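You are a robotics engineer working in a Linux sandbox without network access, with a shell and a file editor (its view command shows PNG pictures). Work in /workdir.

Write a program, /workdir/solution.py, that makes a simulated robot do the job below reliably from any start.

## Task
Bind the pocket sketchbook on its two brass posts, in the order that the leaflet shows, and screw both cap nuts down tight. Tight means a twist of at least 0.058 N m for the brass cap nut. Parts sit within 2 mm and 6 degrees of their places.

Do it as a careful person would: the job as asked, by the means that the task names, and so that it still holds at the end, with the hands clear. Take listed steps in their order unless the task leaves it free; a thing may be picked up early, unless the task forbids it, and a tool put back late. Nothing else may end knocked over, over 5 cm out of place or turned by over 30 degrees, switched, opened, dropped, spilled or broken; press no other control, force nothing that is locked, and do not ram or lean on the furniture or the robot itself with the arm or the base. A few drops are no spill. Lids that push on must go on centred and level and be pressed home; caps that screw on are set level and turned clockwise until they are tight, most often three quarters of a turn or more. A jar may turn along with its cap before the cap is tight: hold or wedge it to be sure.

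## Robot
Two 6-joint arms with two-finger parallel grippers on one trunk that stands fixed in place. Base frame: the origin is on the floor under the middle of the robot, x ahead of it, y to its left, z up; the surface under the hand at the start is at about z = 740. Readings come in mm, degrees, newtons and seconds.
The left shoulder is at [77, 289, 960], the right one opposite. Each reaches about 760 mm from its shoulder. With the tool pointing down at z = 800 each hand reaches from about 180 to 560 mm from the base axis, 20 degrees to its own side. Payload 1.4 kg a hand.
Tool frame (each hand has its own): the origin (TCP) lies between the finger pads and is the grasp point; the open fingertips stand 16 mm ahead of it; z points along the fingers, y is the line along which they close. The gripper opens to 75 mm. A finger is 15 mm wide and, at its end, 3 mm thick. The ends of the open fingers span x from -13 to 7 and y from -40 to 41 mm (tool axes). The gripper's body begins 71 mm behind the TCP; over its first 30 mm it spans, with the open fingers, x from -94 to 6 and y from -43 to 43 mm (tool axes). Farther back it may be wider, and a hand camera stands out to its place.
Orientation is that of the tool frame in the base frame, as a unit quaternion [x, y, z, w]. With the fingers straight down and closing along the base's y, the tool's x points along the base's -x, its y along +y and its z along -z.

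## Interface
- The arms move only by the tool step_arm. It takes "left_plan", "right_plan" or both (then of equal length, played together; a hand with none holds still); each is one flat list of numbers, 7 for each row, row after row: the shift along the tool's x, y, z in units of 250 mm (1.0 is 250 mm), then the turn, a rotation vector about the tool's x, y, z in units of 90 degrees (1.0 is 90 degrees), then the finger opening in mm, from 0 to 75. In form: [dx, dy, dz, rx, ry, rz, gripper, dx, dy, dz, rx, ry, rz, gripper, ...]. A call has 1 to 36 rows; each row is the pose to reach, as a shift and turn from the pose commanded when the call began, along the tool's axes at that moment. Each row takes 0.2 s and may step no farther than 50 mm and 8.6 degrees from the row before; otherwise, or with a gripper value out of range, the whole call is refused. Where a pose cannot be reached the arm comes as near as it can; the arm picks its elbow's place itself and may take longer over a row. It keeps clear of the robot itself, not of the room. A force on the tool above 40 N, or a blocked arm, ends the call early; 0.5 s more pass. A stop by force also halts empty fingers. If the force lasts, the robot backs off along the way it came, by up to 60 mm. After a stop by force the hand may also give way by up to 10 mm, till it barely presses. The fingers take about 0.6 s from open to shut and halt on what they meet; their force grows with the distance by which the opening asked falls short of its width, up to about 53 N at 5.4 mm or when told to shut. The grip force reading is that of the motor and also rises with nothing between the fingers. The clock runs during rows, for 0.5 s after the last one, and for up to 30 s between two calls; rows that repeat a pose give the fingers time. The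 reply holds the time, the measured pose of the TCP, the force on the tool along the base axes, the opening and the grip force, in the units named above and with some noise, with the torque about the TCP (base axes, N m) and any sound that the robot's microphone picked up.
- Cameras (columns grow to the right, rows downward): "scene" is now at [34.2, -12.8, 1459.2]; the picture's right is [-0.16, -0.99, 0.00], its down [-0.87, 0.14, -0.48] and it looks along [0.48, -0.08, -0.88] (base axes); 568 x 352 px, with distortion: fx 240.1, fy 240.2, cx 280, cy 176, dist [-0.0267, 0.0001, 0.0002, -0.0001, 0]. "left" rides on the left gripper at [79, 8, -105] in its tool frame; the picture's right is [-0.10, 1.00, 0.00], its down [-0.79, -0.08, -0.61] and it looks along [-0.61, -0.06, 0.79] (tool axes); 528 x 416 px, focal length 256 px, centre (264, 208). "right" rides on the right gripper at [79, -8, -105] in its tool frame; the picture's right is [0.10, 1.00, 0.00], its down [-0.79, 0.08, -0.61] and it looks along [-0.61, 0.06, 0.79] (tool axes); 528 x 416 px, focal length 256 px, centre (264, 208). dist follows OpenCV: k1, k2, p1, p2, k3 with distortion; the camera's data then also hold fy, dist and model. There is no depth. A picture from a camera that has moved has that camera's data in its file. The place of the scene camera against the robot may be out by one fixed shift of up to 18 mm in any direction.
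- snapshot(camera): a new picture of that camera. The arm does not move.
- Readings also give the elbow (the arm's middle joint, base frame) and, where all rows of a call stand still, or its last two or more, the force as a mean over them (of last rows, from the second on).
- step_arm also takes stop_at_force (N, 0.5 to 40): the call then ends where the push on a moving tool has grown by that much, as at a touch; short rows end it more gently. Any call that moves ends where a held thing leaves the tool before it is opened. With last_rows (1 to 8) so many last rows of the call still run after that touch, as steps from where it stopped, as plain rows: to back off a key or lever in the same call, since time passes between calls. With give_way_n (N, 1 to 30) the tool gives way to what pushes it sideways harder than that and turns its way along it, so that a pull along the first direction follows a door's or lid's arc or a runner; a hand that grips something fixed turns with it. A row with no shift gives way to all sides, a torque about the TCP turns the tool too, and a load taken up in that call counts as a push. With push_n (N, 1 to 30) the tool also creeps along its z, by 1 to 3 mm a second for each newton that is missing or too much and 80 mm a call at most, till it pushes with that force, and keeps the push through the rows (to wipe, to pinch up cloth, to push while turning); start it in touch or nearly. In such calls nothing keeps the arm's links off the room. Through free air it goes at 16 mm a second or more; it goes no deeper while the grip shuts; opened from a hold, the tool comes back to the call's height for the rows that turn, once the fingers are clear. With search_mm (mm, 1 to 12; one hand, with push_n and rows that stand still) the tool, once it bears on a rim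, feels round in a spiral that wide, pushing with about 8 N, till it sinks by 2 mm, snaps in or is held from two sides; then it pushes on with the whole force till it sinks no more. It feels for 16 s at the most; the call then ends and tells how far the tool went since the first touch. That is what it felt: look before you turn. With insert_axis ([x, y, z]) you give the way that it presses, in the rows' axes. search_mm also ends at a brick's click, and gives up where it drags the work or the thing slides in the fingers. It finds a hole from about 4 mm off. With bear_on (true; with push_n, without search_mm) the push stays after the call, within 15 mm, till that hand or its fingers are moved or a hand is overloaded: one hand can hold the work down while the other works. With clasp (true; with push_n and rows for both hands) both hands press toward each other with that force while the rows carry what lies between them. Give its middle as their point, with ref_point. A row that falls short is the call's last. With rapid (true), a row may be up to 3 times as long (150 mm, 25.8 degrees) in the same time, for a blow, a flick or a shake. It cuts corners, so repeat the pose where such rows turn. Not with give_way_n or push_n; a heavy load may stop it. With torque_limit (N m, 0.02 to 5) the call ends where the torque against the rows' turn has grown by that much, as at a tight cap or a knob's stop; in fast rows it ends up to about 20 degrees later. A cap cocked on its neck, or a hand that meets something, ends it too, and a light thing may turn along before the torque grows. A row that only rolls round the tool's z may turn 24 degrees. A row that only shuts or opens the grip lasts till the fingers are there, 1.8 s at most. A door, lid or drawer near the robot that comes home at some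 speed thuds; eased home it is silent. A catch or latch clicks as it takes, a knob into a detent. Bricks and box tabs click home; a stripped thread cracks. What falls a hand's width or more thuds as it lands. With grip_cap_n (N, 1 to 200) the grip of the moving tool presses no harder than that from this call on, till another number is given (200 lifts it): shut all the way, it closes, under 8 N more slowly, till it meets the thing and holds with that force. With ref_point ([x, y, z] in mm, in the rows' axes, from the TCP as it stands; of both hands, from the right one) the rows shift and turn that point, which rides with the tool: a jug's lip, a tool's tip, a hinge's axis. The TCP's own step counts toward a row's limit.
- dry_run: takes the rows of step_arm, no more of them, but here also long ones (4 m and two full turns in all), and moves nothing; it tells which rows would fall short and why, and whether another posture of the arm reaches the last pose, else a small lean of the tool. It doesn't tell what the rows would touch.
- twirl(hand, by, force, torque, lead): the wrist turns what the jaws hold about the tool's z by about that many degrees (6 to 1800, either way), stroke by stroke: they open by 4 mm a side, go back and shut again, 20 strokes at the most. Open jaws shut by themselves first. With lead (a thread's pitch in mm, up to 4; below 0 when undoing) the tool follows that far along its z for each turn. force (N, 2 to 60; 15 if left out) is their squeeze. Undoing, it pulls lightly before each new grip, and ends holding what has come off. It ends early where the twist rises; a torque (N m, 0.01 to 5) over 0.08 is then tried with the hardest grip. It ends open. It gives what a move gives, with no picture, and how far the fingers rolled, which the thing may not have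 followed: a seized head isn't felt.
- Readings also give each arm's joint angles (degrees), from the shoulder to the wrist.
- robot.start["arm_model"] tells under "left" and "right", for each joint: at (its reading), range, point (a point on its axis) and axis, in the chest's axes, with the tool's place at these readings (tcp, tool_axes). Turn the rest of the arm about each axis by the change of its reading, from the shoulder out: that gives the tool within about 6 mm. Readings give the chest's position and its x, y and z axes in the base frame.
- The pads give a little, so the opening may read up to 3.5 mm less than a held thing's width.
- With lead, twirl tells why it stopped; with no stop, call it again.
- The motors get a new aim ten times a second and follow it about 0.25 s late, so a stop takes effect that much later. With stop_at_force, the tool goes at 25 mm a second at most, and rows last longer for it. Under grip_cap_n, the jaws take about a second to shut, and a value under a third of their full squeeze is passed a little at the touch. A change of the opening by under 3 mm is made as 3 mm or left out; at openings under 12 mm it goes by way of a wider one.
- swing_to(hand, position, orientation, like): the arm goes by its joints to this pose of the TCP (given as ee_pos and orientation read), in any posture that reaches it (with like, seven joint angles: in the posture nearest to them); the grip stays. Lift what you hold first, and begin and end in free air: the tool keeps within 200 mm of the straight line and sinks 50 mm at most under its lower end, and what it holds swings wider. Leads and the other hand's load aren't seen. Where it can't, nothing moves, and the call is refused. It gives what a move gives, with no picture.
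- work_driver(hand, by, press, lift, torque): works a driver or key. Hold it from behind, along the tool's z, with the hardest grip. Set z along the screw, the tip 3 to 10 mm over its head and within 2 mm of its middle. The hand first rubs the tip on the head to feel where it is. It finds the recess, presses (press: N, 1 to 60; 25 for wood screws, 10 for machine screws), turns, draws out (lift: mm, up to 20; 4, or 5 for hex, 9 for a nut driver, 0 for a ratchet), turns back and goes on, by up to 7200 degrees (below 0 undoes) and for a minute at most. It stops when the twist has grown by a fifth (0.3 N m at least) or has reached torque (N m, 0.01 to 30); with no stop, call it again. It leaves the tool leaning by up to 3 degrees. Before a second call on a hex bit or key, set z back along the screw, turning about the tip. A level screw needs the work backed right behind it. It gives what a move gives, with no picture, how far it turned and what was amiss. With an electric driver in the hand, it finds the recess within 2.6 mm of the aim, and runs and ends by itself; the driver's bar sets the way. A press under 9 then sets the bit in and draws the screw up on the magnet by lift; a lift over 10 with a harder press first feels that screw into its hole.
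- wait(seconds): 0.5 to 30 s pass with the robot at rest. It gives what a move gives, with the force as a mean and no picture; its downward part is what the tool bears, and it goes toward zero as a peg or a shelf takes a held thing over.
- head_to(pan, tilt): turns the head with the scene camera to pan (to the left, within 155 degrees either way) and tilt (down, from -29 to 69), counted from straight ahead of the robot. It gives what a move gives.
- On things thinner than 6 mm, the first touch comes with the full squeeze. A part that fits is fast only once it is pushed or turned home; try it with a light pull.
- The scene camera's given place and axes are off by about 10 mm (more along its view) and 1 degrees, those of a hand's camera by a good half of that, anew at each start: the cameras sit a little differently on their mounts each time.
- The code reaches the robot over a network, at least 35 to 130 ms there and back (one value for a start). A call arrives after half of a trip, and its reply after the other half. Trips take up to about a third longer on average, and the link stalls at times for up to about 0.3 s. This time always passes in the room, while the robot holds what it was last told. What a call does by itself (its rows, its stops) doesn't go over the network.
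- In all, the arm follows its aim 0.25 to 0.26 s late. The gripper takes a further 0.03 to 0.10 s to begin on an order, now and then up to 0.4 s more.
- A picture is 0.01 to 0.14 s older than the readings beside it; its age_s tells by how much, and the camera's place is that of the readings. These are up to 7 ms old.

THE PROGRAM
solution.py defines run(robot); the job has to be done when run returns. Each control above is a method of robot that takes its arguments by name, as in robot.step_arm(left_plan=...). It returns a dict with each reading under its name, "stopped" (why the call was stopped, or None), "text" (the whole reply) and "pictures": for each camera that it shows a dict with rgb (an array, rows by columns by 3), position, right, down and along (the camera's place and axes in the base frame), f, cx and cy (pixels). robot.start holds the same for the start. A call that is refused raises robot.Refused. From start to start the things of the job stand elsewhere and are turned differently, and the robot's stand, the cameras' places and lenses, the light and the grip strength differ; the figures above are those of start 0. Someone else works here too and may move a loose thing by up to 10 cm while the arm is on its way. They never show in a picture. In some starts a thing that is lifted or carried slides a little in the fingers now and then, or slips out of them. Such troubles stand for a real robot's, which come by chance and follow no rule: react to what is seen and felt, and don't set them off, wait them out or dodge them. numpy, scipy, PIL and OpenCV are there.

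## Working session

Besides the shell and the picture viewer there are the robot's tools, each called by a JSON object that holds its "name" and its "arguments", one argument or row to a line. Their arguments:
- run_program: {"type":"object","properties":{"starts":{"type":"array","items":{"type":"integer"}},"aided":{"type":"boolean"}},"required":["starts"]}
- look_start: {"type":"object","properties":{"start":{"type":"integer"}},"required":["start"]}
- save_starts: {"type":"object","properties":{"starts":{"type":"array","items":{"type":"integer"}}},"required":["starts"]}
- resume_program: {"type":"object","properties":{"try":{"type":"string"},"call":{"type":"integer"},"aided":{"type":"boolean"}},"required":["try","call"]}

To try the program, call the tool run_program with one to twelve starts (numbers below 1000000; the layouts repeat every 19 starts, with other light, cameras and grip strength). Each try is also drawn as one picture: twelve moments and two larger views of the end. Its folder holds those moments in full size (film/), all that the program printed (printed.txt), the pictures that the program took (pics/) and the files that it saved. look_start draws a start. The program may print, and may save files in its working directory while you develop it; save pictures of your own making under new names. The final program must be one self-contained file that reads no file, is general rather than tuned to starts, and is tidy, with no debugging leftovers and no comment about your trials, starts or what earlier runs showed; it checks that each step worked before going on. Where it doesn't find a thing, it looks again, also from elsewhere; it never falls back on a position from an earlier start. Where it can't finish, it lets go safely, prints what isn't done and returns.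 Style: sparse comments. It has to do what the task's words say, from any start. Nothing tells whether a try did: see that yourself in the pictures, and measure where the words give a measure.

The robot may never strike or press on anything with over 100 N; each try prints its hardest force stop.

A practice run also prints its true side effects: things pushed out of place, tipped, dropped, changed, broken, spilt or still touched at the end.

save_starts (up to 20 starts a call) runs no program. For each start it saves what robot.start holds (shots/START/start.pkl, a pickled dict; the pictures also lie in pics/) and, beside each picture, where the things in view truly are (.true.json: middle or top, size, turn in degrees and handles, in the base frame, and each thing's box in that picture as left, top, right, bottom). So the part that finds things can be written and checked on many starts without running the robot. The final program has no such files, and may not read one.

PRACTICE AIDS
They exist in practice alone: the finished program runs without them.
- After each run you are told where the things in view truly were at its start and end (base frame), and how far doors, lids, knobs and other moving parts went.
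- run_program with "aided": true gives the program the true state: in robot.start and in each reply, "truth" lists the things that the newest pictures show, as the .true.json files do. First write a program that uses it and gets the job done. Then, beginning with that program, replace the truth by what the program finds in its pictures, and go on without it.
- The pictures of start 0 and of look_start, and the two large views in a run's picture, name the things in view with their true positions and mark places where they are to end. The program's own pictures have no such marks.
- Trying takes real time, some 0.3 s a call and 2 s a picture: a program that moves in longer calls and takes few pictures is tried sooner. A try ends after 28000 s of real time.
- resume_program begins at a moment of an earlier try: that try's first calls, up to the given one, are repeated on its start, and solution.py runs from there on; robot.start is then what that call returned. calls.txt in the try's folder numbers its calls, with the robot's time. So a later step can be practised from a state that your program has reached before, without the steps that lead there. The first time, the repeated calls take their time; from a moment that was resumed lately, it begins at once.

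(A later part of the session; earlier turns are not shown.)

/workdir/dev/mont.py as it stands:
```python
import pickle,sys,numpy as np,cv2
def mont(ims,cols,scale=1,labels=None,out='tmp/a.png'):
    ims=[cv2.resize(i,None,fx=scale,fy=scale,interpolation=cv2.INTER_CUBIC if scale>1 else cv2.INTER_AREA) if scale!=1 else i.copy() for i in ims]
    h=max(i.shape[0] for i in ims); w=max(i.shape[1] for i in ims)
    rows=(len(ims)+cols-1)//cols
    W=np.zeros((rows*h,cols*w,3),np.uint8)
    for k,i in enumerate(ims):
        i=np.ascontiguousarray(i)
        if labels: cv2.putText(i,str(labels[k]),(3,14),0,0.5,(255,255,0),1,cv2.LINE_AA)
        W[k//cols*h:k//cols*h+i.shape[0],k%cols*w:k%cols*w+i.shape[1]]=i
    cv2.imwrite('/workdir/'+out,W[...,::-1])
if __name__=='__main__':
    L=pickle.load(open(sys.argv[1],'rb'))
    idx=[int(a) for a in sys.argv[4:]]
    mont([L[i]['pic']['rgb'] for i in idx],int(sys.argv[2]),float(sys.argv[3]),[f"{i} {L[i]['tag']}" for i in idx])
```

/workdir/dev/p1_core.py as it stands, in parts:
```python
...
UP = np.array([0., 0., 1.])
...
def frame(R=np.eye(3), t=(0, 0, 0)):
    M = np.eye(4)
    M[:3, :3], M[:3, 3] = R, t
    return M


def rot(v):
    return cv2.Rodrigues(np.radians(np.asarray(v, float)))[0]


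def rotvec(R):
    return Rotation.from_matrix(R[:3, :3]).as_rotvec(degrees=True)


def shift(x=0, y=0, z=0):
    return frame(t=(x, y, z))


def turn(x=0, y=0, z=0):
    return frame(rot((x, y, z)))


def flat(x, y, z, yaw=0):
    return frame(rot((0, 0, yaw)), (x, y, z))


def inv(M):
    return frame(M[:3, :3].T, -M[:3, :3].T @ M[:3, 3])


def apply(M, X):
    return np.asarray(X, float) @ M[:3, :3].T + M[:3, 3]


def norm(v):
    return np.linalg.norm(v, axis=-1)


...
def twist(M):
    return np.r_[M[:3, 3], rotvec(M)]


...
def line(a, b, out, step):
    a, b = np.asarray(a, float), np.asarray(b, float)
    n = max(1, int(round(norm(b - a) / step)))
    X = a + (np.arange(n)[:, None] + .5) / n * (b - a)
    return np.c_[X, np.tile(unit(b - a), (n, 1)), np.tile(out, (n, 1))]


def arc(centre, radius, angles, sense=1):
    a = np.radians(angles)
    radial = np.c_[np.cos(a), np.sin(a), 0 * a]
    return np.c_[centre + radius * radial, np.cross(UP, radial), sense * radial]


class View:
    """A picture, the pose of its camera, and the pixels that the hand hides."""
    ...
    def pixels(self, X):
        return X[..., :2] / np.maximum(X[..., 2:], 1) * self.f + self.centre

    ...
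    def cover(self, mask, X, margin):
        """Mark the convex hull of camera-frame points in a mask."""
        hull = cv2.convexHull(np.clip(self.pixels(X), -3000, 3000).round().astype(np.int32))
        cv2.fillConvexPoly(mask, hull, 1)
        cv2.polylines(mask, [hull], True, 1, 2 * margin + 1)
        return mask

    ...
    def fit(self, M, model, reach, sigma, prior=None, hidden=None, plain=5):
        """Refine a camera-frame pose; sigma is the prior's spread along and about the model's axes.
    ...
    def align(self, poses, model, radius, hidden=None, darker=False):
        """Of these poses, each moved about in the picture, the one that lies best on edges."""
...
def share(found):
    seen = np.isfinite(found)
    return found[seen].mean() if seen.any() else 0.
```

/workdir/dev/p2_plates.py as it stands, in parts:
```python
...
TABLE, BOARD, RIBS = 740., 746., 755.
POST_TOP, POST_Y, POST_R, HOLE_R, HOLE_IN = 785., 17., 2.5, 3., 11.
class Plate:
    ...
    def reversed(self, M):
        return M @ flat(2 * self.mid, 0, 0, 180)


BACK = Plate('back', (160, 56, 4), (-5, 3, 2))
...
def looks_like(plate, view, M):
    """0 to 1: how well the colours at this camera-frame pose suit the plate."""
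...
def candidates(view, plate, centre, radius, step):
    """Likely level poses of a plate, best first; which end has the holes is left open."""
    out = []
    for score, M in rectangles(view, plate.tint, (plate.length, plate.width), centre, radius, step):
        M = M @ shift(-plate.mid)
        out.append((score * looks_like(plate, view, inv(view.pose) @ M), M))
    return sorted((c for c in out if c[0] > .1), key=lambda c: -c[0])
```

```bash
cd /workdir; cat >> dev/p2_plates.py <<'E'


def posts(height):
    """Outline of both posts over a face that lies this far under their tips."""
    def model(M):
        eye, rows = inv(M)[:3, 3], []
        for s in (-1, 1):
            foot = np.array([0, s * POST_Y, 0])
            away = np.degrees(np.arctan2(foot[1] - eye[1], -eye[0]))
            rim = foot + (height - 1.2) * UP
            rows.append(arc(rim, POST_R, away + np.arange(-80, 81, 20)))
            for side in (-90, 90):
                out = rot((0, 0, away + side))[:, 0]
                rows.append(line(foot + POST_R * out + 2 * UP, rim + POST_R * out, out, 2))
        rows = np.vstack(rows)
        rows[:, 6:] *= -1
        return rows
    return model


def hide_posts(view, M, height, mask):
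    for s in (-1, 1):
        ring = arc((0, s * POST_Y, 0), POST_R, np.arange(0, 360, 45))[:, :3]
        view.cover(mask, apply(M, np.vstack([ring, ring + height * UP])), 2)
    return mask


def end_marks(view, plate, M):
    """How much of the holes (or posts) shows at the origin's end; nan where that end is out of sight."""
    if plate is BACK:
        found = view.fit(M, posts(POST_TOP - TABLE - BACK.thick), 3, (.5, .5, .5, 1.5, 1.5, .3), plain=3)[1]
    else:
        found = view.fit(M, plate.holes, 2.5, (.5, .5, .1, .1, .1, .3), plain=3)[1]
    return share(found) if np.isfinite(found).mean() > .4 else np.nan


def settle(view, plate, guess, radius=10, leaning=False):
    """Fit a plate near a world pose, either way round: (quality, camera-frame pose, evidence for its way round)."""
    M = inv(view.pose) @ guess @ shift(plate.mid)
    tilts = [(a, b) for a in (-12, 0, 12) for b in (-7, 0, 7)] if leaning else [(0, 0)]
    poses = [M @ shift(z=z) @ turn(a, b, c) @ shift(-plate.mid)
             for z in (-10, 0, 10) for c in (-2.5, 0, 2.5) for a, b in tilts]
    M = view.align(poses, plate.outline[plate.outline[:, 0] <= plate.end][::3], radius)
    spread = (10, 10, 10, 6, 6, 5) if leaning else (10, 10, 10, 2, 2, 5)
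    ways = []
    for start in (M, plate.reversed(M)):
        N = view.fit(start, plate.outline, 5, spread)[0]
        N, found = view.fit(N, plate.model, 3, spread, prior=start)
        found = found[:len(plate.outline)]
        length = np.where((plate.outline[:, 0] < 12) & (abs(plate.outline[:, 4]) < .9), .33, 1)
        seen = np.isfinite(found)
        quality = np.sum(found[seen] * length[seen]) / max(length[seen].sum(), .6 * length.sum())
        ways.append((quality * min(1, 2 * looks_like(plate, view, N)), N, end_marks(view, plate, N)))
    marks = np.nan_to_num([w[2] for w in ways], nan=.35)
    quality, N, _ = ways[int(marks[1] > marks[0] + .1)]
    return quality, N, marks.max() - marks.min()


def spot(view, plate, centre, radius, leaning=False):
    """Search a picture for a plate; gives what settle gives, or None."""
    found = [settle(view, plate, M, 6, leaning) for _, M in candidates(view, plate, centre, radius, 2.5)[:2]]
    found = [f for f in found if f[0] > .6]
    return max(found, key=lambda f: f[0] + looks_like(plate, view, f[1]), default=None)
E
cat > dev/p3_arm.py <<'E'
from p2_plates import *  # dev
# ---------------------------------------------------------------- an arm with its camera

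DOWN = turn(y=180)
FRICTION = np.array([.17, .4, .33, .27, .2, .17])
# Corners of a finger's outline in the tool frame, y counted outward from its pad.
FINGER = np.array([(5.6, .1, 16), (6.5, 2.6, 16), (6.7, 7.45, -11.5), (7, 21.2, -45), (-6.8, -.1, 14.1), (-49.6, 2, -36)])
FINGER_ROOT = np.array([(7, 0, -62), (7, 27, -62), (-70, 0, -62)])
BODY = np.array([(x, y, z) for x in (8, -94) for y in (-75, 75) for z in (-56, -75)], float)


class Trouble(Exception):
    """A step did not work out."""


def finger_outline(opening):
    rows = []
    for s in (-1, 1):
        V = (FINGER + (0, opening / 2, 0)) * (1, s, 1)
        for a, b, out, step in ((0, 1, (1, 0, 1), .8), (1, 2, (0, s, 0), 2.8), (2, 3, (0, s, 0), 3),
                                (0, 4, (0, -s, 0), 3), (4, 5, (0, -s, 0), 4)):
            rows.append(line(V[a], V[b], out, step))
    return np.vstack(rows)


def hand_pose(x, y, z, yaw=0, lean=0):
    """Tool pose with the fingers down, leaning away from the camera's side."""
    return flat(x, y, z, yaw) @ turn(y=-lean) @ DOWN


class Link:
    """The robot and its latest readings."""

    def __init__(self, robot):
        self.robot, self.now = robot, robot.start

    def call(self, name, **args):
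        reply = getattr(self.robot, name)(**args)
        if 'left_ee_pos' in reply:
            self.now = reply
        return reply


class Arm:
    def __init__(self, link, side):
        self.link, self.side, self.sign = link, side, 1 if side == 'left' else -1
        start = link.robot.start
        model = start['arm_model'][side]
        chest = frame(np.array(start['chest axes']).T, start['chest position'])
        base, shoulder, _, elbow, pitch, sway, roll = apply(chest, model['point'])
        tool = chest @ frame(np.array(model['tool_axes']).T, model['tcp'])
        wrist = roll + tool[:3, 2] * ((sway - roll) @ tool[:3, 2])
        self.base, self.offset = np.r_[base[:2], shoulder[2]], norm((shoulder - base)[:2])
        self.links = norm(elbow - shoulder), norm(pitch - elbow), norm(wrist - pitch)
        self.wrist = apply(inv(tool), wrist)
        self.slack = np.zeros(6)
        self.grip = self.read('opening')
        self.mount = inv(self.reading()) @ View(start['pictures'][side]).given
        self.eye = self.mount
        self.samples, self.gains = [], None

    def read(self, name):
        return self.link.now[f'{self.side}_{name}']

    def reading(self):
        return frame(Rotation.from_quat(self.read('orientation')).as_matrix(), self.read('ee_pos'))

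    # Joints: azimuth, upper arm's rise, elbow bend, wrist bend, wrist sway, roll.
    def joints(self, M):
        a, b, c = self.links
        w = apply(M, self.wrist) - self.base
        azimuth = np.degrees(np.arctan2(w[1], w[0]))
        R = rot((0, 0, -azimuth)) @ M[:3, :3] @ DOWN[:3, :3]
        lean, sway, roll = -np.arctan2(R[0, 2], R[2, 2]), -np.arcsin(R[1, 2]), np.arctan2(R[1, 0], R[1, 1])
        r, z = np.hypot(w[0], w[1]) - self.offset - c * np.sin(lean), w[2] + c * np.cos(lean)
        bend = np.arccos(np.clip((r * r + z * z - a * a - b * b) / (2 * a * b), -1, 1))
        rise = np.arctan2(z, r) + np.arctan2(b * np.sin(bend), a + b * np.cos(bend))
        return np.r_[azimuth, np.degrees([rise, bend, rise - bend - lean + np.pi / 2, sway, roll])]

    def forward(self, q):
        a, b, c = self.links
        angles = np.radians([q[1], q[1] - q[2], q[1] - q[2] - q[3]])
        w = (self.offset + np.cos(angles) @ self.links, 0, np.sin(angles) @ self.links)
        lean = q[1] - q[2] - q[3] + 90
        return (flat(*self.base, q[0]) @ shift(*w) @ turn(y=-lean) @ turn(x=q[4]) @ turn(z=q[5]) @ DOWN
                @ shift(*-self.wrist))

    def room(self, M):
        """Degrees left to the nearest joint limit at this pose."""
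        q = self.joints(M)
        return min(q[2] - 14, 152 - q[2], 100 - q[3], 75 - abs(q[4]), 116 - abs(q[5]))

    # The true tool is tilted and lies higher or lower than read; level things in the pictures tell by how much.
    def error_basis(self, q):
        M = self.forward(q)
        columns = []
        for j in range(1, 5):
            N = self.forward(q + np.eye(6)[j])
            columns.append(np.r_[rotvec(N @ inv(M))[:2], N[2, 3] - M[2, 3]])
        stretch = (norm(M[:2, 3] - self.base[:2]) - 400) / 200
        columns = [k * c for k, c in zip((.8, .8, 2, 2), columns)] + [.5 * stretch * c for c in columns[:3]]
        columns += [.7 * np.r_[M[:2, k], 0] for k in (0, 1)] + [(.3, 0, 0), (0, .3, 0), (0, 0, 3)]
        return np.array(columns).T

    def covariance(self, a, b):
        gap = norm((a[0] - b[0]) / (40, 20, 30, 25, 15, 40))
        return a[1] @ b[1].T + np.diag([.4, .4, 1.2]) ** 2 * np.exp(-gap)

    def learn(self, tilt, height, noise):
        """Take in a measured error of the present true pose."""
        q = self.joints(self.reading())
        sample = (q, self.error_basis(q), self.error(q) + np.r_[tilt, height], np.array([.25, .25, .6]) * noise)
        self.samples = [s for s in self.samples if norm(s[0] - q) > 5][-39:] + [sample]
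        K = np.block([[self.covariance(a, b) for b in self.samples] for a in self.samples])
        K += np.diag(np.concatenate([s[3] for s in self.samples]) ** 2)
        self.gains = np.linalg.solve(K, np.concatenate([s[2] for s in self.samples]))

    def error(self, q):
        if not self.samples:
            return np.zeros(3)
        here = q, self.error_basis(q)
        return np.hstack([self.covariance(here, s) for s in self.samples]) @ self.gains

    def corrected(self, M, sense=1):
        e = sense * self.error(self.joints(M))
        return frame(rot((e[0], e[1], 0)) @ M[:3, :3], M[:3, 3] + e[2] * UP)

    def pose(self):
        return self.corrected(self.reading())

    def look(self):
        view = View(self.link.call('snapshot', camera=self.side)['pictures'][self.side])
        view.tool = frame(view.given[:3, :3] @ self.mount[:3, :3].T, self.read('ee_pos'))
        view.pose = self.corrected(view.tool) @ self.eye
        for s in (-1, 1):
            V = (np.vstack([FINGER, FINGER_ROOT]) + (0, self.read('opening') / 2, 0)) * (1, s, 1)
            for part in (V[[0, 1, 2, 4, 5]], V[2:]):
                view.cover(view.hidden, apply(inv(self.eye), part), 3)
        view.cover(view.hidden, apply(inv(self.eye), BODY), 3)
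        REC(self, view)  # dev
        return view

    def level_by(self, view, M, height):
        """Correct the true pose by a level face at a known height, seen at the camera-frame pose M."""
        normal = (view.pose @ M)[:3, 2]
        tool = view.pose @ inv(self.eye)
        rise = (tool[:3, 3] - (view.pose @ M)[:3, 3]) @ normal
        tilt = np.degrees(np.cross(normal, UP))[:2]
        LOG('  level', self.side, tilt, height + rise - tool[2, 3], 'had', self.error(self.joints(view.tool)))  # dev
        self.learn(tilt, height + rise - tool[2, 3], (norm(M[:3, 3]) / 150) ** 2)
        view.pose = self.corrected(view.tool) @ self.eye

    def calibrate(self):
        """Find the camera's true place on the hand from the outline of the open fingers."""
        view = self.look()
        view.hidden[:] = 0
        model, nominal = finger_outline(self.read('opening')), inv(self.mount)
        M = view.align([shift(z=z) @ nominal for z in range(-21, 22, 3)], model, 34, darker=True)
        M, found = view.fit(M, model, 5, (6, 6, 6, .4, .4, .4), prior=nominal)
        LOG('calibrate', self.side, share(found), twist(M @ self.mount))  # dev
        if share(found) > .88:
            self.eye = inv(M)
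        return share(found) > .88

    def step(self, poses, origin, **options):
        plan = []
        for M in poses:
            d = twist(inv(origin) @ M)
            plan += [*d[:3] / 250, *d[3:] / 90, self.grip]
        reply = self.link.call('step_arm', **{f'{self.side}_plan': [float(v) for v in plan]}, **options)
        self.halt = reply['stopped'] or next((k for k in reply if 'out of reach' in k), None)
        if self.halt: LOG('  HALT', self.halt, reply.get(self.halt))  # dev
        return self.halt is None

    def move(self, goal, speed=30., rest=1, **options):
        """Move the true tool to a pose, leading each joint by its friction; speed is in mm a row."""
        q0, q1 = self.joints(self.reading()), self.joints(self.corrected(goal, -1))
        lead = np.where(abs(q1 - q0) > .04, np.sign(q1 - q0) * FRICTION, self.slack)
        qa, qb = q0 + self.slack, q1 + lead
        A, B = self.forward(qa), self.forward(qb)
        size = max(norm(B[:3, 3] - A[:3, 3]) / speed, norm(rotvec(inv(A) @ B)) / 5.5, abs(qb - qa)[5] / 6.5)
        n = int(size) + 1 if size < 2 else int(size * 1.3) + 1
        pace = np.minimum(np.minimum(np.arange(n), np.arange(n)[::-1]) + 1., max(1, min(3, n // 5)))
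        poses = [frame(self.forward(qa + t * (qb - qa))[:3, :3], A[:3, 3] + t * (B - A)[:3, 3])
                 for t in np.cumsum(pace) / pace.sum()] + [B] * rest
        done = True
        while poses and done:
            count = len(poses) if len(poses) <= 24 else 20
            done = self.step(poses[:count], A, **options)
            A, poses = poses[count - 1], poses[count:]
        left = np.clip(qb - self.joints(self.reading()), -FRICTION, FRICTION)
        self.slack = left if done else np.zeros(6)
        return done

    def go(self, goal, speed=30., within=4.):
        """Move through free air and make sure of getting there."""
        for _ in range(4):
            self.move(goal, speed)
            if self.halt and 'out of reach' not in self.halt:
                raise Trouble(f'the {self.side} arm was stopped: {self.halt}')
            miss = twist(inv(goal) @ self.pose())
            if norm(miss[:3]) + norm(miss[3:]) < within:
                return
        if norm(miss[:3]) + norm(miss[3:]) > within + 6:
            raise Trouble(f'the {self.side} arm does not reach its goal')

    def fingers(self, opening, force=None):
        self.grip = opening
        here = self.reading()
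        self.step([here] * (4 if force else 1), here, **({'grip_cap_n': force} if force else {}))
        return self.read('opening')
E
cat > dev/devhooks.py <<'E'
import pickle as _pk, builtins as _b
import numpy as _np
_np.set_printoptions(suppress=True,linewidth=220,precision=2)
_REC=[]
def LOG(*a):
    print(*[round(float(x),2) if isinstance(x,(float,_np.floating)) else x for x in a],flush=True)
def REC(arm,view):
    import cv2
    _REC.append(dict(side=arm.side,jpg=cv2.imencode('.png',view.rgb.astype('uint8'))[1],f=view.f,centre=view.centre,given=view.given,pose=view.pose,tool=view.tool,eye=arm.eye,hidden=_np.packbits(view.hidden),opening=arm.read('opening'),notes=[]))
    view.n=len(_REC)-1
    print('pic',view.n,arm.side,'call',getattr(arm.link,'n',0),'t',arm.link.now['time'],end=' ')
def NOTE(view,tag,**k):
    if hasattr(view,'n') and view.n<len(_REC): _REC[view.n]['notes'].append((tag,k))
def SAVE():
    _pk.dump(_REC,open('rec.pkl','wb'))
_b.LOG,_b.REC,_b.NOTE,_b.SAVE=LOG,REC,NOTE,SAVE
E
cat > dev/build.py <<'E'
import sys,re,glob
final='final' in sys.argv
extra=[a for a in sys.argv[1:] if a.endswith('.py')]
out=[]
for f in sorted(glob.glob('/workdir/dev/p[0-9]_*.py'))+extra:
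    L=[l for l in open(f).read().split('\n') if not re.match(r'from p\d_\w+ import',l) and not (final and l.rstrip().endswith('# dev'))]
    out.append('\n'.join(L).strip('\n'))
s='\n\n\n'.join(out)+'\n'
if not final: s=open('/workdir/dev/devhooks.py').read()+s.replace("        reply = getattr(self.robot, name)(**args)\n","        self.n = getattr(self,'n',0)+1\n        reply = getattr(self.robot, name)(**args)\n")
compile(s,'solution.py','exec')
open('/workdir/solution.py','w').write(s); print(len(s.split('\n')),'lines')
E
cat > dev/rec.py <<'E'
import sys; sys.path.insert(0,'/workdir/dev')
import devhooks,pickle,glob,importlib,os
for _f in sorted(glob.glob('/workdir/dev/p[0-9]_*.py')): globals().update({k:v for k,v in vars(importlib.import_module(os.path.basename(_f)[:-3])).items() if not k.startswith('__')})
from mont import mont
def load(run):
    d=glob.glob(f'/workdir/runs/{run}*')[0]
    return pickle.load(open(d+'/rec.pkl','rb'))
def mkview(r):
    g=r['given']; rgb=cv2.imdecode(r['jpg'],1)
    v=View(dict(rgb=rgb,f=r['f'],cx=r['centre'][0]+.5,cy=r['centre'][1]+.5,right=g[:3,0],down=g[:3,1],along=g[:3,2],position=g[:3,3]),r['pose'])
    v.hidden=np.unpackbits(r['hidden']).reshape(rgb.shape[:2]).copy(); v.tool=r['tool']; v.eye=r['eye']; v.notes=r['notes']
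    return v
def draw(v,items=(),box=None,z=1,gamma=1,mask=False):
    x0,y0,x1,y1=box or (0,0,528,416)
    im=((v.rgb/255)**gamma*255).astype(np.uint8)
    if mask: im[cv2.morphologyEx(v.hidden,cv2.MORPH_GRADIENT,np.ones((2,2),np.uint8))>0]=(0,0,255)
    im=cv2.resize(im[y0:y1,x0:x1],None,fx=z,fy=z,interpolation=cv2.INTER_CUBIC)
    for it in items:
        M,model=it[:2]; found=it[2] if len(it)>2 else None
        rows=model(M) if callable(model) else model
        uv=v.pixels(apply(M,rows[:,:3]))
        for i,u in enumerate(uv):
            c=(255,0,255) if found is None else (0,255,0) if found[i]==1 else (255,0,0) if found[i]==0 else None
            if c: cv2.circle(im,tuple((((u-[x0,y0]+.5)*z-.5)*4).round().astype(int).tolist()),3 if z>2 else 2,c,-1,cv2.LINE_AA,2)
    return im
if __name__=='__main__':
    R=load(sys.argv[1]); cols=int(sys.argv[2]); z=float(sys.argv[3]); a=sys.argv[4:]
    box=None
    if ',' in a[0]: box=[int(k) for k in a[0].split(',')]; a=a[1:]
    idx=[j for k in a for j in (range(int(k.split('-')[0]),int(k.split('-')[1])+1) if '-' in k else [int(k)])]
    ims=[]
    for i in idx:
        v=mkview(R[i]); ims.append(draw(v,[(k['M'],k['rows'],k.get('found')) for t,k in v.notes if 'rows' in k],box,z,.8))
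    mont(ims,cols,1,idx)
E
cat > dev/x_survey.py <<'E'
def run(robot):
    link=Link(robot); arms=[Arm(link,s) for s in('left','right')]
    try:
        for a in arms:
            LOG(a.links,a.wrist,a.base,a.offset,a.joints(a.reading()),a.read('joint angles'),twist(inv(a.reading())@a.forward(a.joints(a.reading()))))
            a.go(hand_pose(230,a.sign*400,950))
        for a in arms:
            for x,y,z,lean in((270,300,950,0),(310,300,950,22),(310,70,950,22),(270,70,950,0)):
                g=hand_pose(x,a.sign*y,z,0,lean); a.go(g); LOG(twist(inv(g)@a.pose()),a.room(g))
                if y==300 and lean==0: a.calibrate()
                a.look()
            a.go(hand_pose(230,a.sign*400,950))
    finally: SAVE()
E
python3 dev/build.py dev/x_survey.py
```

```text
655 lines
```

{"name": "run_program", "arguments": {
  "starts": [12,3,6,9]
}}

```text
start 12: the program ran to its end; ended at 33 s after 22 calls; force stops 0; side effects: none; picture: runs/006_start12/film.png
truly, at the start (base frame, mm): sketchbook back middle [565.0, -42.0, 762.0], turned 144.0 degrees; black page block middle [581.0, -415.0, 759.0], turned 0.0 degrees; orange divider middle [563.0, 255.0, 756.0], turned -2.0 degrees; kraft page block middle [562.0, 340.0, 759.0], turned -2.0 degrees; pink divider middle [586.0, -330.0, 756.0], turned 0.0 degrees; white page block middle [584.0, -245.0, 759.0], turned 180.0 degrees; painted cover middle [556.0, 170.0, 757.0], turned -2.0 degrees; brass cap nut middle [396.0, 213.0, 752.0], turned 97.0 degrees; brass cap nut middle [522.0, -176.0, 746.0], turned 169.0 degrees; pages board middle [552.0, -330.0, 747.0], turned -90.0 degrees; cover board middle [529.0, 257.0, 747.0], turned -92.0 degrees
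truly, at the end (base frame, mm): sketchbook back middle [565.0, -42.0, 762.0], turned 144.0 degrees; black page block middle [581.0, -415.0, 759.0], turned 0.0 degrees; orange divider middle [563.0, 255.0, 756.0], turned -2.0 degrees; kraft page block middle [562.0, 340.0, 759.0], turned -2.0 degrees; pink divider middle [586.0, -330.0, 756.0], turned 0.0 degrees; white page block middle [584.0, -245.0, 759.0], turned 180.0 degrees; painted cover middle [556.0, 170.0, 757.0], turned -2.0 degrees; brass cap nut middle [396.0, 213.0, 752.0], turned 97.0 degrees; brass cap nut middle [522.0, -176.0, 746.0], turned 169.0 degrees; cover board middle [529.0, 257.0, 747.0], turned -92.0 degrees; pages board middle [552.0, -330.0, 747.0], turned -90.0 degrees
(np.float64(264.0425344523113), np.float64(252.20630444142355), np.float64(74.07808778647762)) [ -44.      0.03 -166.26] [ 60.1 300.  960.1] 19.98 [-29.87  75.93  69.17  96.78   0.26  29.75] [29.8, 14.1, 0.0, 82.9, 83.0, 90.2, 29.8] [-0. -0. -0.  0. -0.  0.]
(np.float64(264.02054844273), np.float64(252.26941947053356), np.float64(74.03452674486581)) [ -44.07    0.02 -166.35] [  60.1 -300.   960.1] 20.02 [ 18.23  73.4   77.7   86.51   0.14 -18.23] [18.2, 16.6, 0.0, 91.4, 72.8, 89.8, 18.2] [-0.  0. -0. -0. -0.  0.]
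[ 0.2  -0.5   1.4   0.23  0.   -0.  ] 17.59
pic 0 left call 4 t 8.3 calibrate left 0.96 [-0.17  0.12 -5.15 -0.5  -0.05  0.55]
pic 1 left call 5 t 8.3 [-1.66 -0.5  -1.16 -0.02 -0.37 -0.11] 37.76
pic 2 left call 7 t 10.8 [ 0.74  0.6  -0.3   0.09  0.21 -0.13] 32.75
pic 3 left call 9 t 13.6 [ 0.1  -0.5  -0.6  -0.34 -0.11  0.11] 15.45
pic 4 left call 11 t 15.7 [ 0.8   0.5   0.3  -0.23 -0.11 -0.23] 17.57
pic 5 right call 14 t 21.5 calibrate right 0.94 [ 0.49 -5.24 -7.5  -0.26  0.28  0.5 ]
pic 6 right call 15 t 21.5 [-1.21  0.6  -1.13  0.09 -0.26 -0.13] 37.73
pic 7 right call 17 t 23.8 [ 1.34 -0.4   0.65  0.34  0.32 -0.07] 32.73
pic 8 right call 19 t 26.7 [-0.1   0.    0.4   0.23  0.11  0.23] 15.43
pic 9 right call 21 t 28.7

start 3: the program crashed; ended at 0 s after 1 calls; force stops 0; side effects: none; picture: runs/006_start3/film.png
truly, at the start (base frame, mm): sketchbook back middle [354.0, 16.0, 762.0], turned -97.0 degrees; black page block middle [381.0, -415.0, 759.0], turned 0.0 degrees; orange divider middle [410.0, 274.0, 756.0], turned -3.0 degrees; kraft page block middle [409.0, 359.0, 759.0], turned -3.0 degrees; pink divider middle [386.0, -330.0, 756.0], turned 0.0 degrees; white page block middle [384.0, -245.0, 759.0], turned 180.0 degrees; painted cover middle [401.0, 189.0, 757.0], turned -3.0 degrees; brass cap nut middle [225.0, 163.0, 752.0], turned 101.0 degrees; brass cap nut middle [245.0, -250.0, 752.0], turned -121.0 degrees; pages board middle [352.0, -330.0, 747.0], turned -90.0 degrees; cover board middle [376.0, 275.0, 747.0], turned -93.0 degrees; binding leaflet middle [681.0, 42.0, 873.0], turned -86.0 degrees
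truly, at the end (base frame, mm): sketchbook back middle [354.0, 16.0, 762.0], turned -97.0 degrees; black page block middle [381.0, -415.0, 759.0], turned 0.0 degrees; orange divider middle [410.0, 274.0, 756.0], turned -3.0 degrees; kraft page block middle [409.0, 359.0, 759.0], turned -3.0 degrees; pink divider middle [386.0, -330.0, 756.0], turned 0.0 degrees; white page block middle [384.0, -245.0, 759.0], turned 180.0 degrees; painted cover middle [401.0, 189.0, 757.0], turned -3.0 degrees; brass cap nut middle [225.0, 163.0, 752.0], turned 101.0 degrees; brass cap nut middle [245.0, -250.0, 752.0], turned -121.0 degrees; pages board middle [352.0, -330.0, 747.0], turned -90.0 degrees; cover board middle [376.0, 275.0, 747.0], turned -93.0 degrees; binding leaflet middle [681.0, 42.0, 873.0], turned -86.0 degrees
(np.float64(263.98390102428607), np.float64(252.23017265981485), np.float64(74.01882361444692)) [ -43.99   -0.01 -166.29] [ 60.1 300.  959.9] 19.96 [-28.78  78.22  77.14  91.09   0.26  28.67] [28.8, 11.7, 0.0, 91.0, 77.2, 90.2, 28.6] [-0. -0.  0. -0. -0.  0.]
Traceback (most recent call last):
  File "solution.py", line 647, in run
    a.go(hand_pose(230,a.sign*400,950))
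    ~~~~^^^^^^^^^^^^^^^^^^^^^^^^^^^^^^^
  File "solution.py", line 626, in go
    self.move(goal, speed)
    ~~~~~~~~~^^^^^^^^^^^^^
  File "solution.py", line 617, in move
    done = self.step(poses[:count], A, **options)
  File "solution.py", line 598, in step
    reply = self.link.call('step_arm', **{f'{self.side}_plan': [float(v) for v in plan]}, **options)
  File "solution.py", line 466, in call
    reply = getattr(self.robot, name)(**args)
Refused: 75.1 is not a number from 0 to 75

start 6: the program crashed; ended at 0 s after 1 calls; force stops 0; side effects: none; picture: runs/006_start6/film.png
truly, at the start (base frame, mm): sketchbook back middle [530.0, 15.0, 762.0], turned -122.0 degrees; black page block middle [531.0, -365.0, 759.0], turned 0.0 degrees; orange divider middle [511.0, 292.0, 756.0], turned 0.0 degrees; kraft page block middle [506.0, 377.0, 759.0], turned 0.0 degrees; pink divider middle [536.0, -280.0, 756.0], turned 0.0 degrees; white page block middle [534.0, -195.0, 759.0], turned -180.0 degrees; painted cover middle [506.0, 207.0, 757.0], turned 0.0 degrees; brass cap nut middle [397.0, 342.0, 752.0], turned 98.0 degrees; brass cap nut middle [414.0, -149.0, 749.0], turned 148.0 degrees; cover board middle [477.0, 292.0, 747.0], turned -90.0 degrees; pages board middle [502.0, -280.0, 747.0], turned -90.0 degrees
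truly, at the end (base frame, mm): sketchbook back middle [530.0, 15.0, 762.0], turned -122.0 degrees; black page block middle [531.0, -365.0, 759.0], turned 0.0 degrees; orange divider middle [511.0, 292.0, 756.0], turned 0.0 degrees; kraft page block middle [506.0, 377.0, 759.0], turned 0.0 degrees; pink divider middle [536.0, -280.0, 756.0], turned 0.0 degrees; white page block middle [534.0, -195.0, 759.0], turned -180.0 degrees; painted cover middle [506.0, 207.0, 757.0], turned 0.0 degrees; brass cap nut middle [397.0, 342.0, 752.0], turned 98.0 degrees; brass cap nut middle [414.0, -149.0, 749.0], turned 148.0 degrees; cover board middle [477.0, 292.0, 747.0], turned -90.0 degrees; pages board middle [502.0, -280.0, 747.0], turned -90.0 degrees
(np.float64(264.0023863528509), np.float64(252.2483102024669), np.float64(73.92750509017571)) [ -43.96   -0.04 -166.3 ] [ 60.  300.2 959.9] 19.95 [ 35.23  84.32  90.8   83.54   0.57 -35.23] [-35.2, 5.7, 0.0, 104.6, 69.7, 90.6, -35.2] [ 0.  0. -0. -0. -0. -0.]
Traceback (most recent call last):
  File "solution.py", line 647, in run
    a.go(hand_pose(230,a.sign*400,950))
    ~~~~^^^^^^^^^^^^^^^^^^^^^^^^^^^^^^^
  File "solution.py", line 626, in go
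    self.move(goal, speed)
    ~~~~~~~~~^^^^^^^^^^^^^
  File "solution.py", line 617, in move
    done = self.step(poses[:count], A, **options)
  File "solution.py", line 598, in step
    reply = self.link.call('step_arm', **{f'{self.side}_plan': [float(v) for v in plan]}, **options)
  File "solution.py", line 466, in call
    reply = getattr(self.robot, name)(**args)
Refused: 75.1 is not a number from 0 to 75

start 9: the program ran to its end; ended at 36 s after 25 calls; force stops 0; side effects: none; picture: runs/006_start9/film.png
truly, at the start (base frame, mm): sketchbook back middle [469.0, 50.0, 762.0], turned 15.0 degrees; black page block middle [431.0, -315.0, 759.0], turned 0.0 degrees; orange divider middle [445.0, 365.0, 756.0], turned -2.0 degrees; kraft page block middle [443.0, 450.0, 759.0], turned -2.0 degrees; pink divider middle [436.0, -230.0, 756.0], turned 0.0 degrees; white page block middle [434.0, -145.0, 759.0], turned 180.0 degrees; painted cover middle [438.0, 280.0, 757.0], turned -2.0 degrees; brass cap nut middle [281.0, 200.0, 746.0], turned -50.0 degrees; brass cap nut middle [305.0, -387.0, 746.0], turned 127.0 degrees; pages board middle [402.0, -230.0, 747.0], turned -90.0 degrees; cover board middle [411.0, 366.0, 747.0], turned -92.0 degrees
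truly, at the end (base frame, mm): sketchbook back middle [469.0, 50.0, 762.0], turned 15.0 degrees; black page block middle [431.0, -315.0, 759.0], turned 0.0 degrees; orange divider middle [445.0, 365.0, 756.0], turned -2.0 degrees; kraft page block middle [443.0, 450.0, 759.0], turned -2.0 degrees; pink divider middle [436.0, -230.0, 756.0], turned 0.0 degrees; white page block middle [434.0, -145.0, 759.0], turned 180.0 degrees; painted cover middle [438.0, 280.0, 757.0], turned -2.0 degrees; brass cap nut middle [281.0, 200.0, 746.0], turned -50.0 degrees; brass cap nut middle [305.0, -387.0, 746.0], turned 127.0 degrees; cover board middle [411.0, 366.0, 747.0], turned -92.0 degrees; pages board middle [402.0, -230.0, 747.0], turned -90.0 degrees
(np.float64(263.9850563952438), np.float64(252.25766588946308), np.float64(74.04978061984326)) [ -44.03    0.06 -166.28] [ 60.  300.1 960. ] 19.96 [-31.07  74.    67.89  96.26  -0.22  30.84] [31.1, 15.9, 0.0, 81.8, 82.4, 89.8, 30.9] [-0. -0. -0.  0. -0. -0.]
(np.float64(264.02925974217317), np.float64(252.2454756779594), np.float64(74.0300077912204)) [ -43.99   -0.07 -166.24] [  60.  -299.9  960. ] 20.0 [ 34.35  68.44  70.85  87.56   0.25 -34.12] [34.4, 21.5, 0.0, 84.7, 73.8, 89.8, 34.2] [ 0. -0.  0.  0. -0. -0.]
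[-1.2   0.3   0.6   0.46 -0.34  0.23] 17.56
pic 0 left call 5 t 10.1 calibrate left 0.98 [ 2.08 -5.6  13.39 -0.31 -0.15 -0.13]
pic 1 left call 6 t 10.1 [-0.89 -0.4  -0.61 -0.36 -0.49 -0.05] 37.73
pic 2 left call 8 t 12.4 [ 0.52 -1.1   1.3  -0.25  0.1  -0.07] 32.72
pic 3 left call 10 t 15.3 [-0.4   0.3   1.4  -0.46 -0.34 -0.23] 15.4
pic 4 left call 12 t 17.3 [ 1.9  -0.6   1.4  -0.11  0.   -0.11] 17.58
pic 5 right call 15 t 23.2 calibrate right 0.98 [ 0.68 -8.62  5.23  0.26  0.37  0.05]
pic 6 right call 16 t 23.2 [ 1.08  1.5   0.53  0.   -0.01  0.  ] 37.75
pic 7 right call 19 t 26.4 [ 1.02  1.3   0.66  0.11  0.1  -0.02] 32.75
pic 8 right call 22 t 30.3 [ 0.5   2.2  -2.1   0.11 -0.34 -0.23] 15.44
pic 9 right call 24 t 32.4
```

```bash
cd /workdir; ls; ls dev runs
```

```text
dev
pics
runs
shots
solution.py
start0
tmp
dev:
base0.py
build.py
cal0.py
col.py
devhooks.py
expA.py
finger.py
kin.py
mont.py
p1_core.py
p2_plates.py
p3_arm.py
rec.py
t_coarse.py
x_survey.py

runs:
002_start6
003_start0
004_start0
005_start0
006_start12
006_start3
006_start6
006_start9
```

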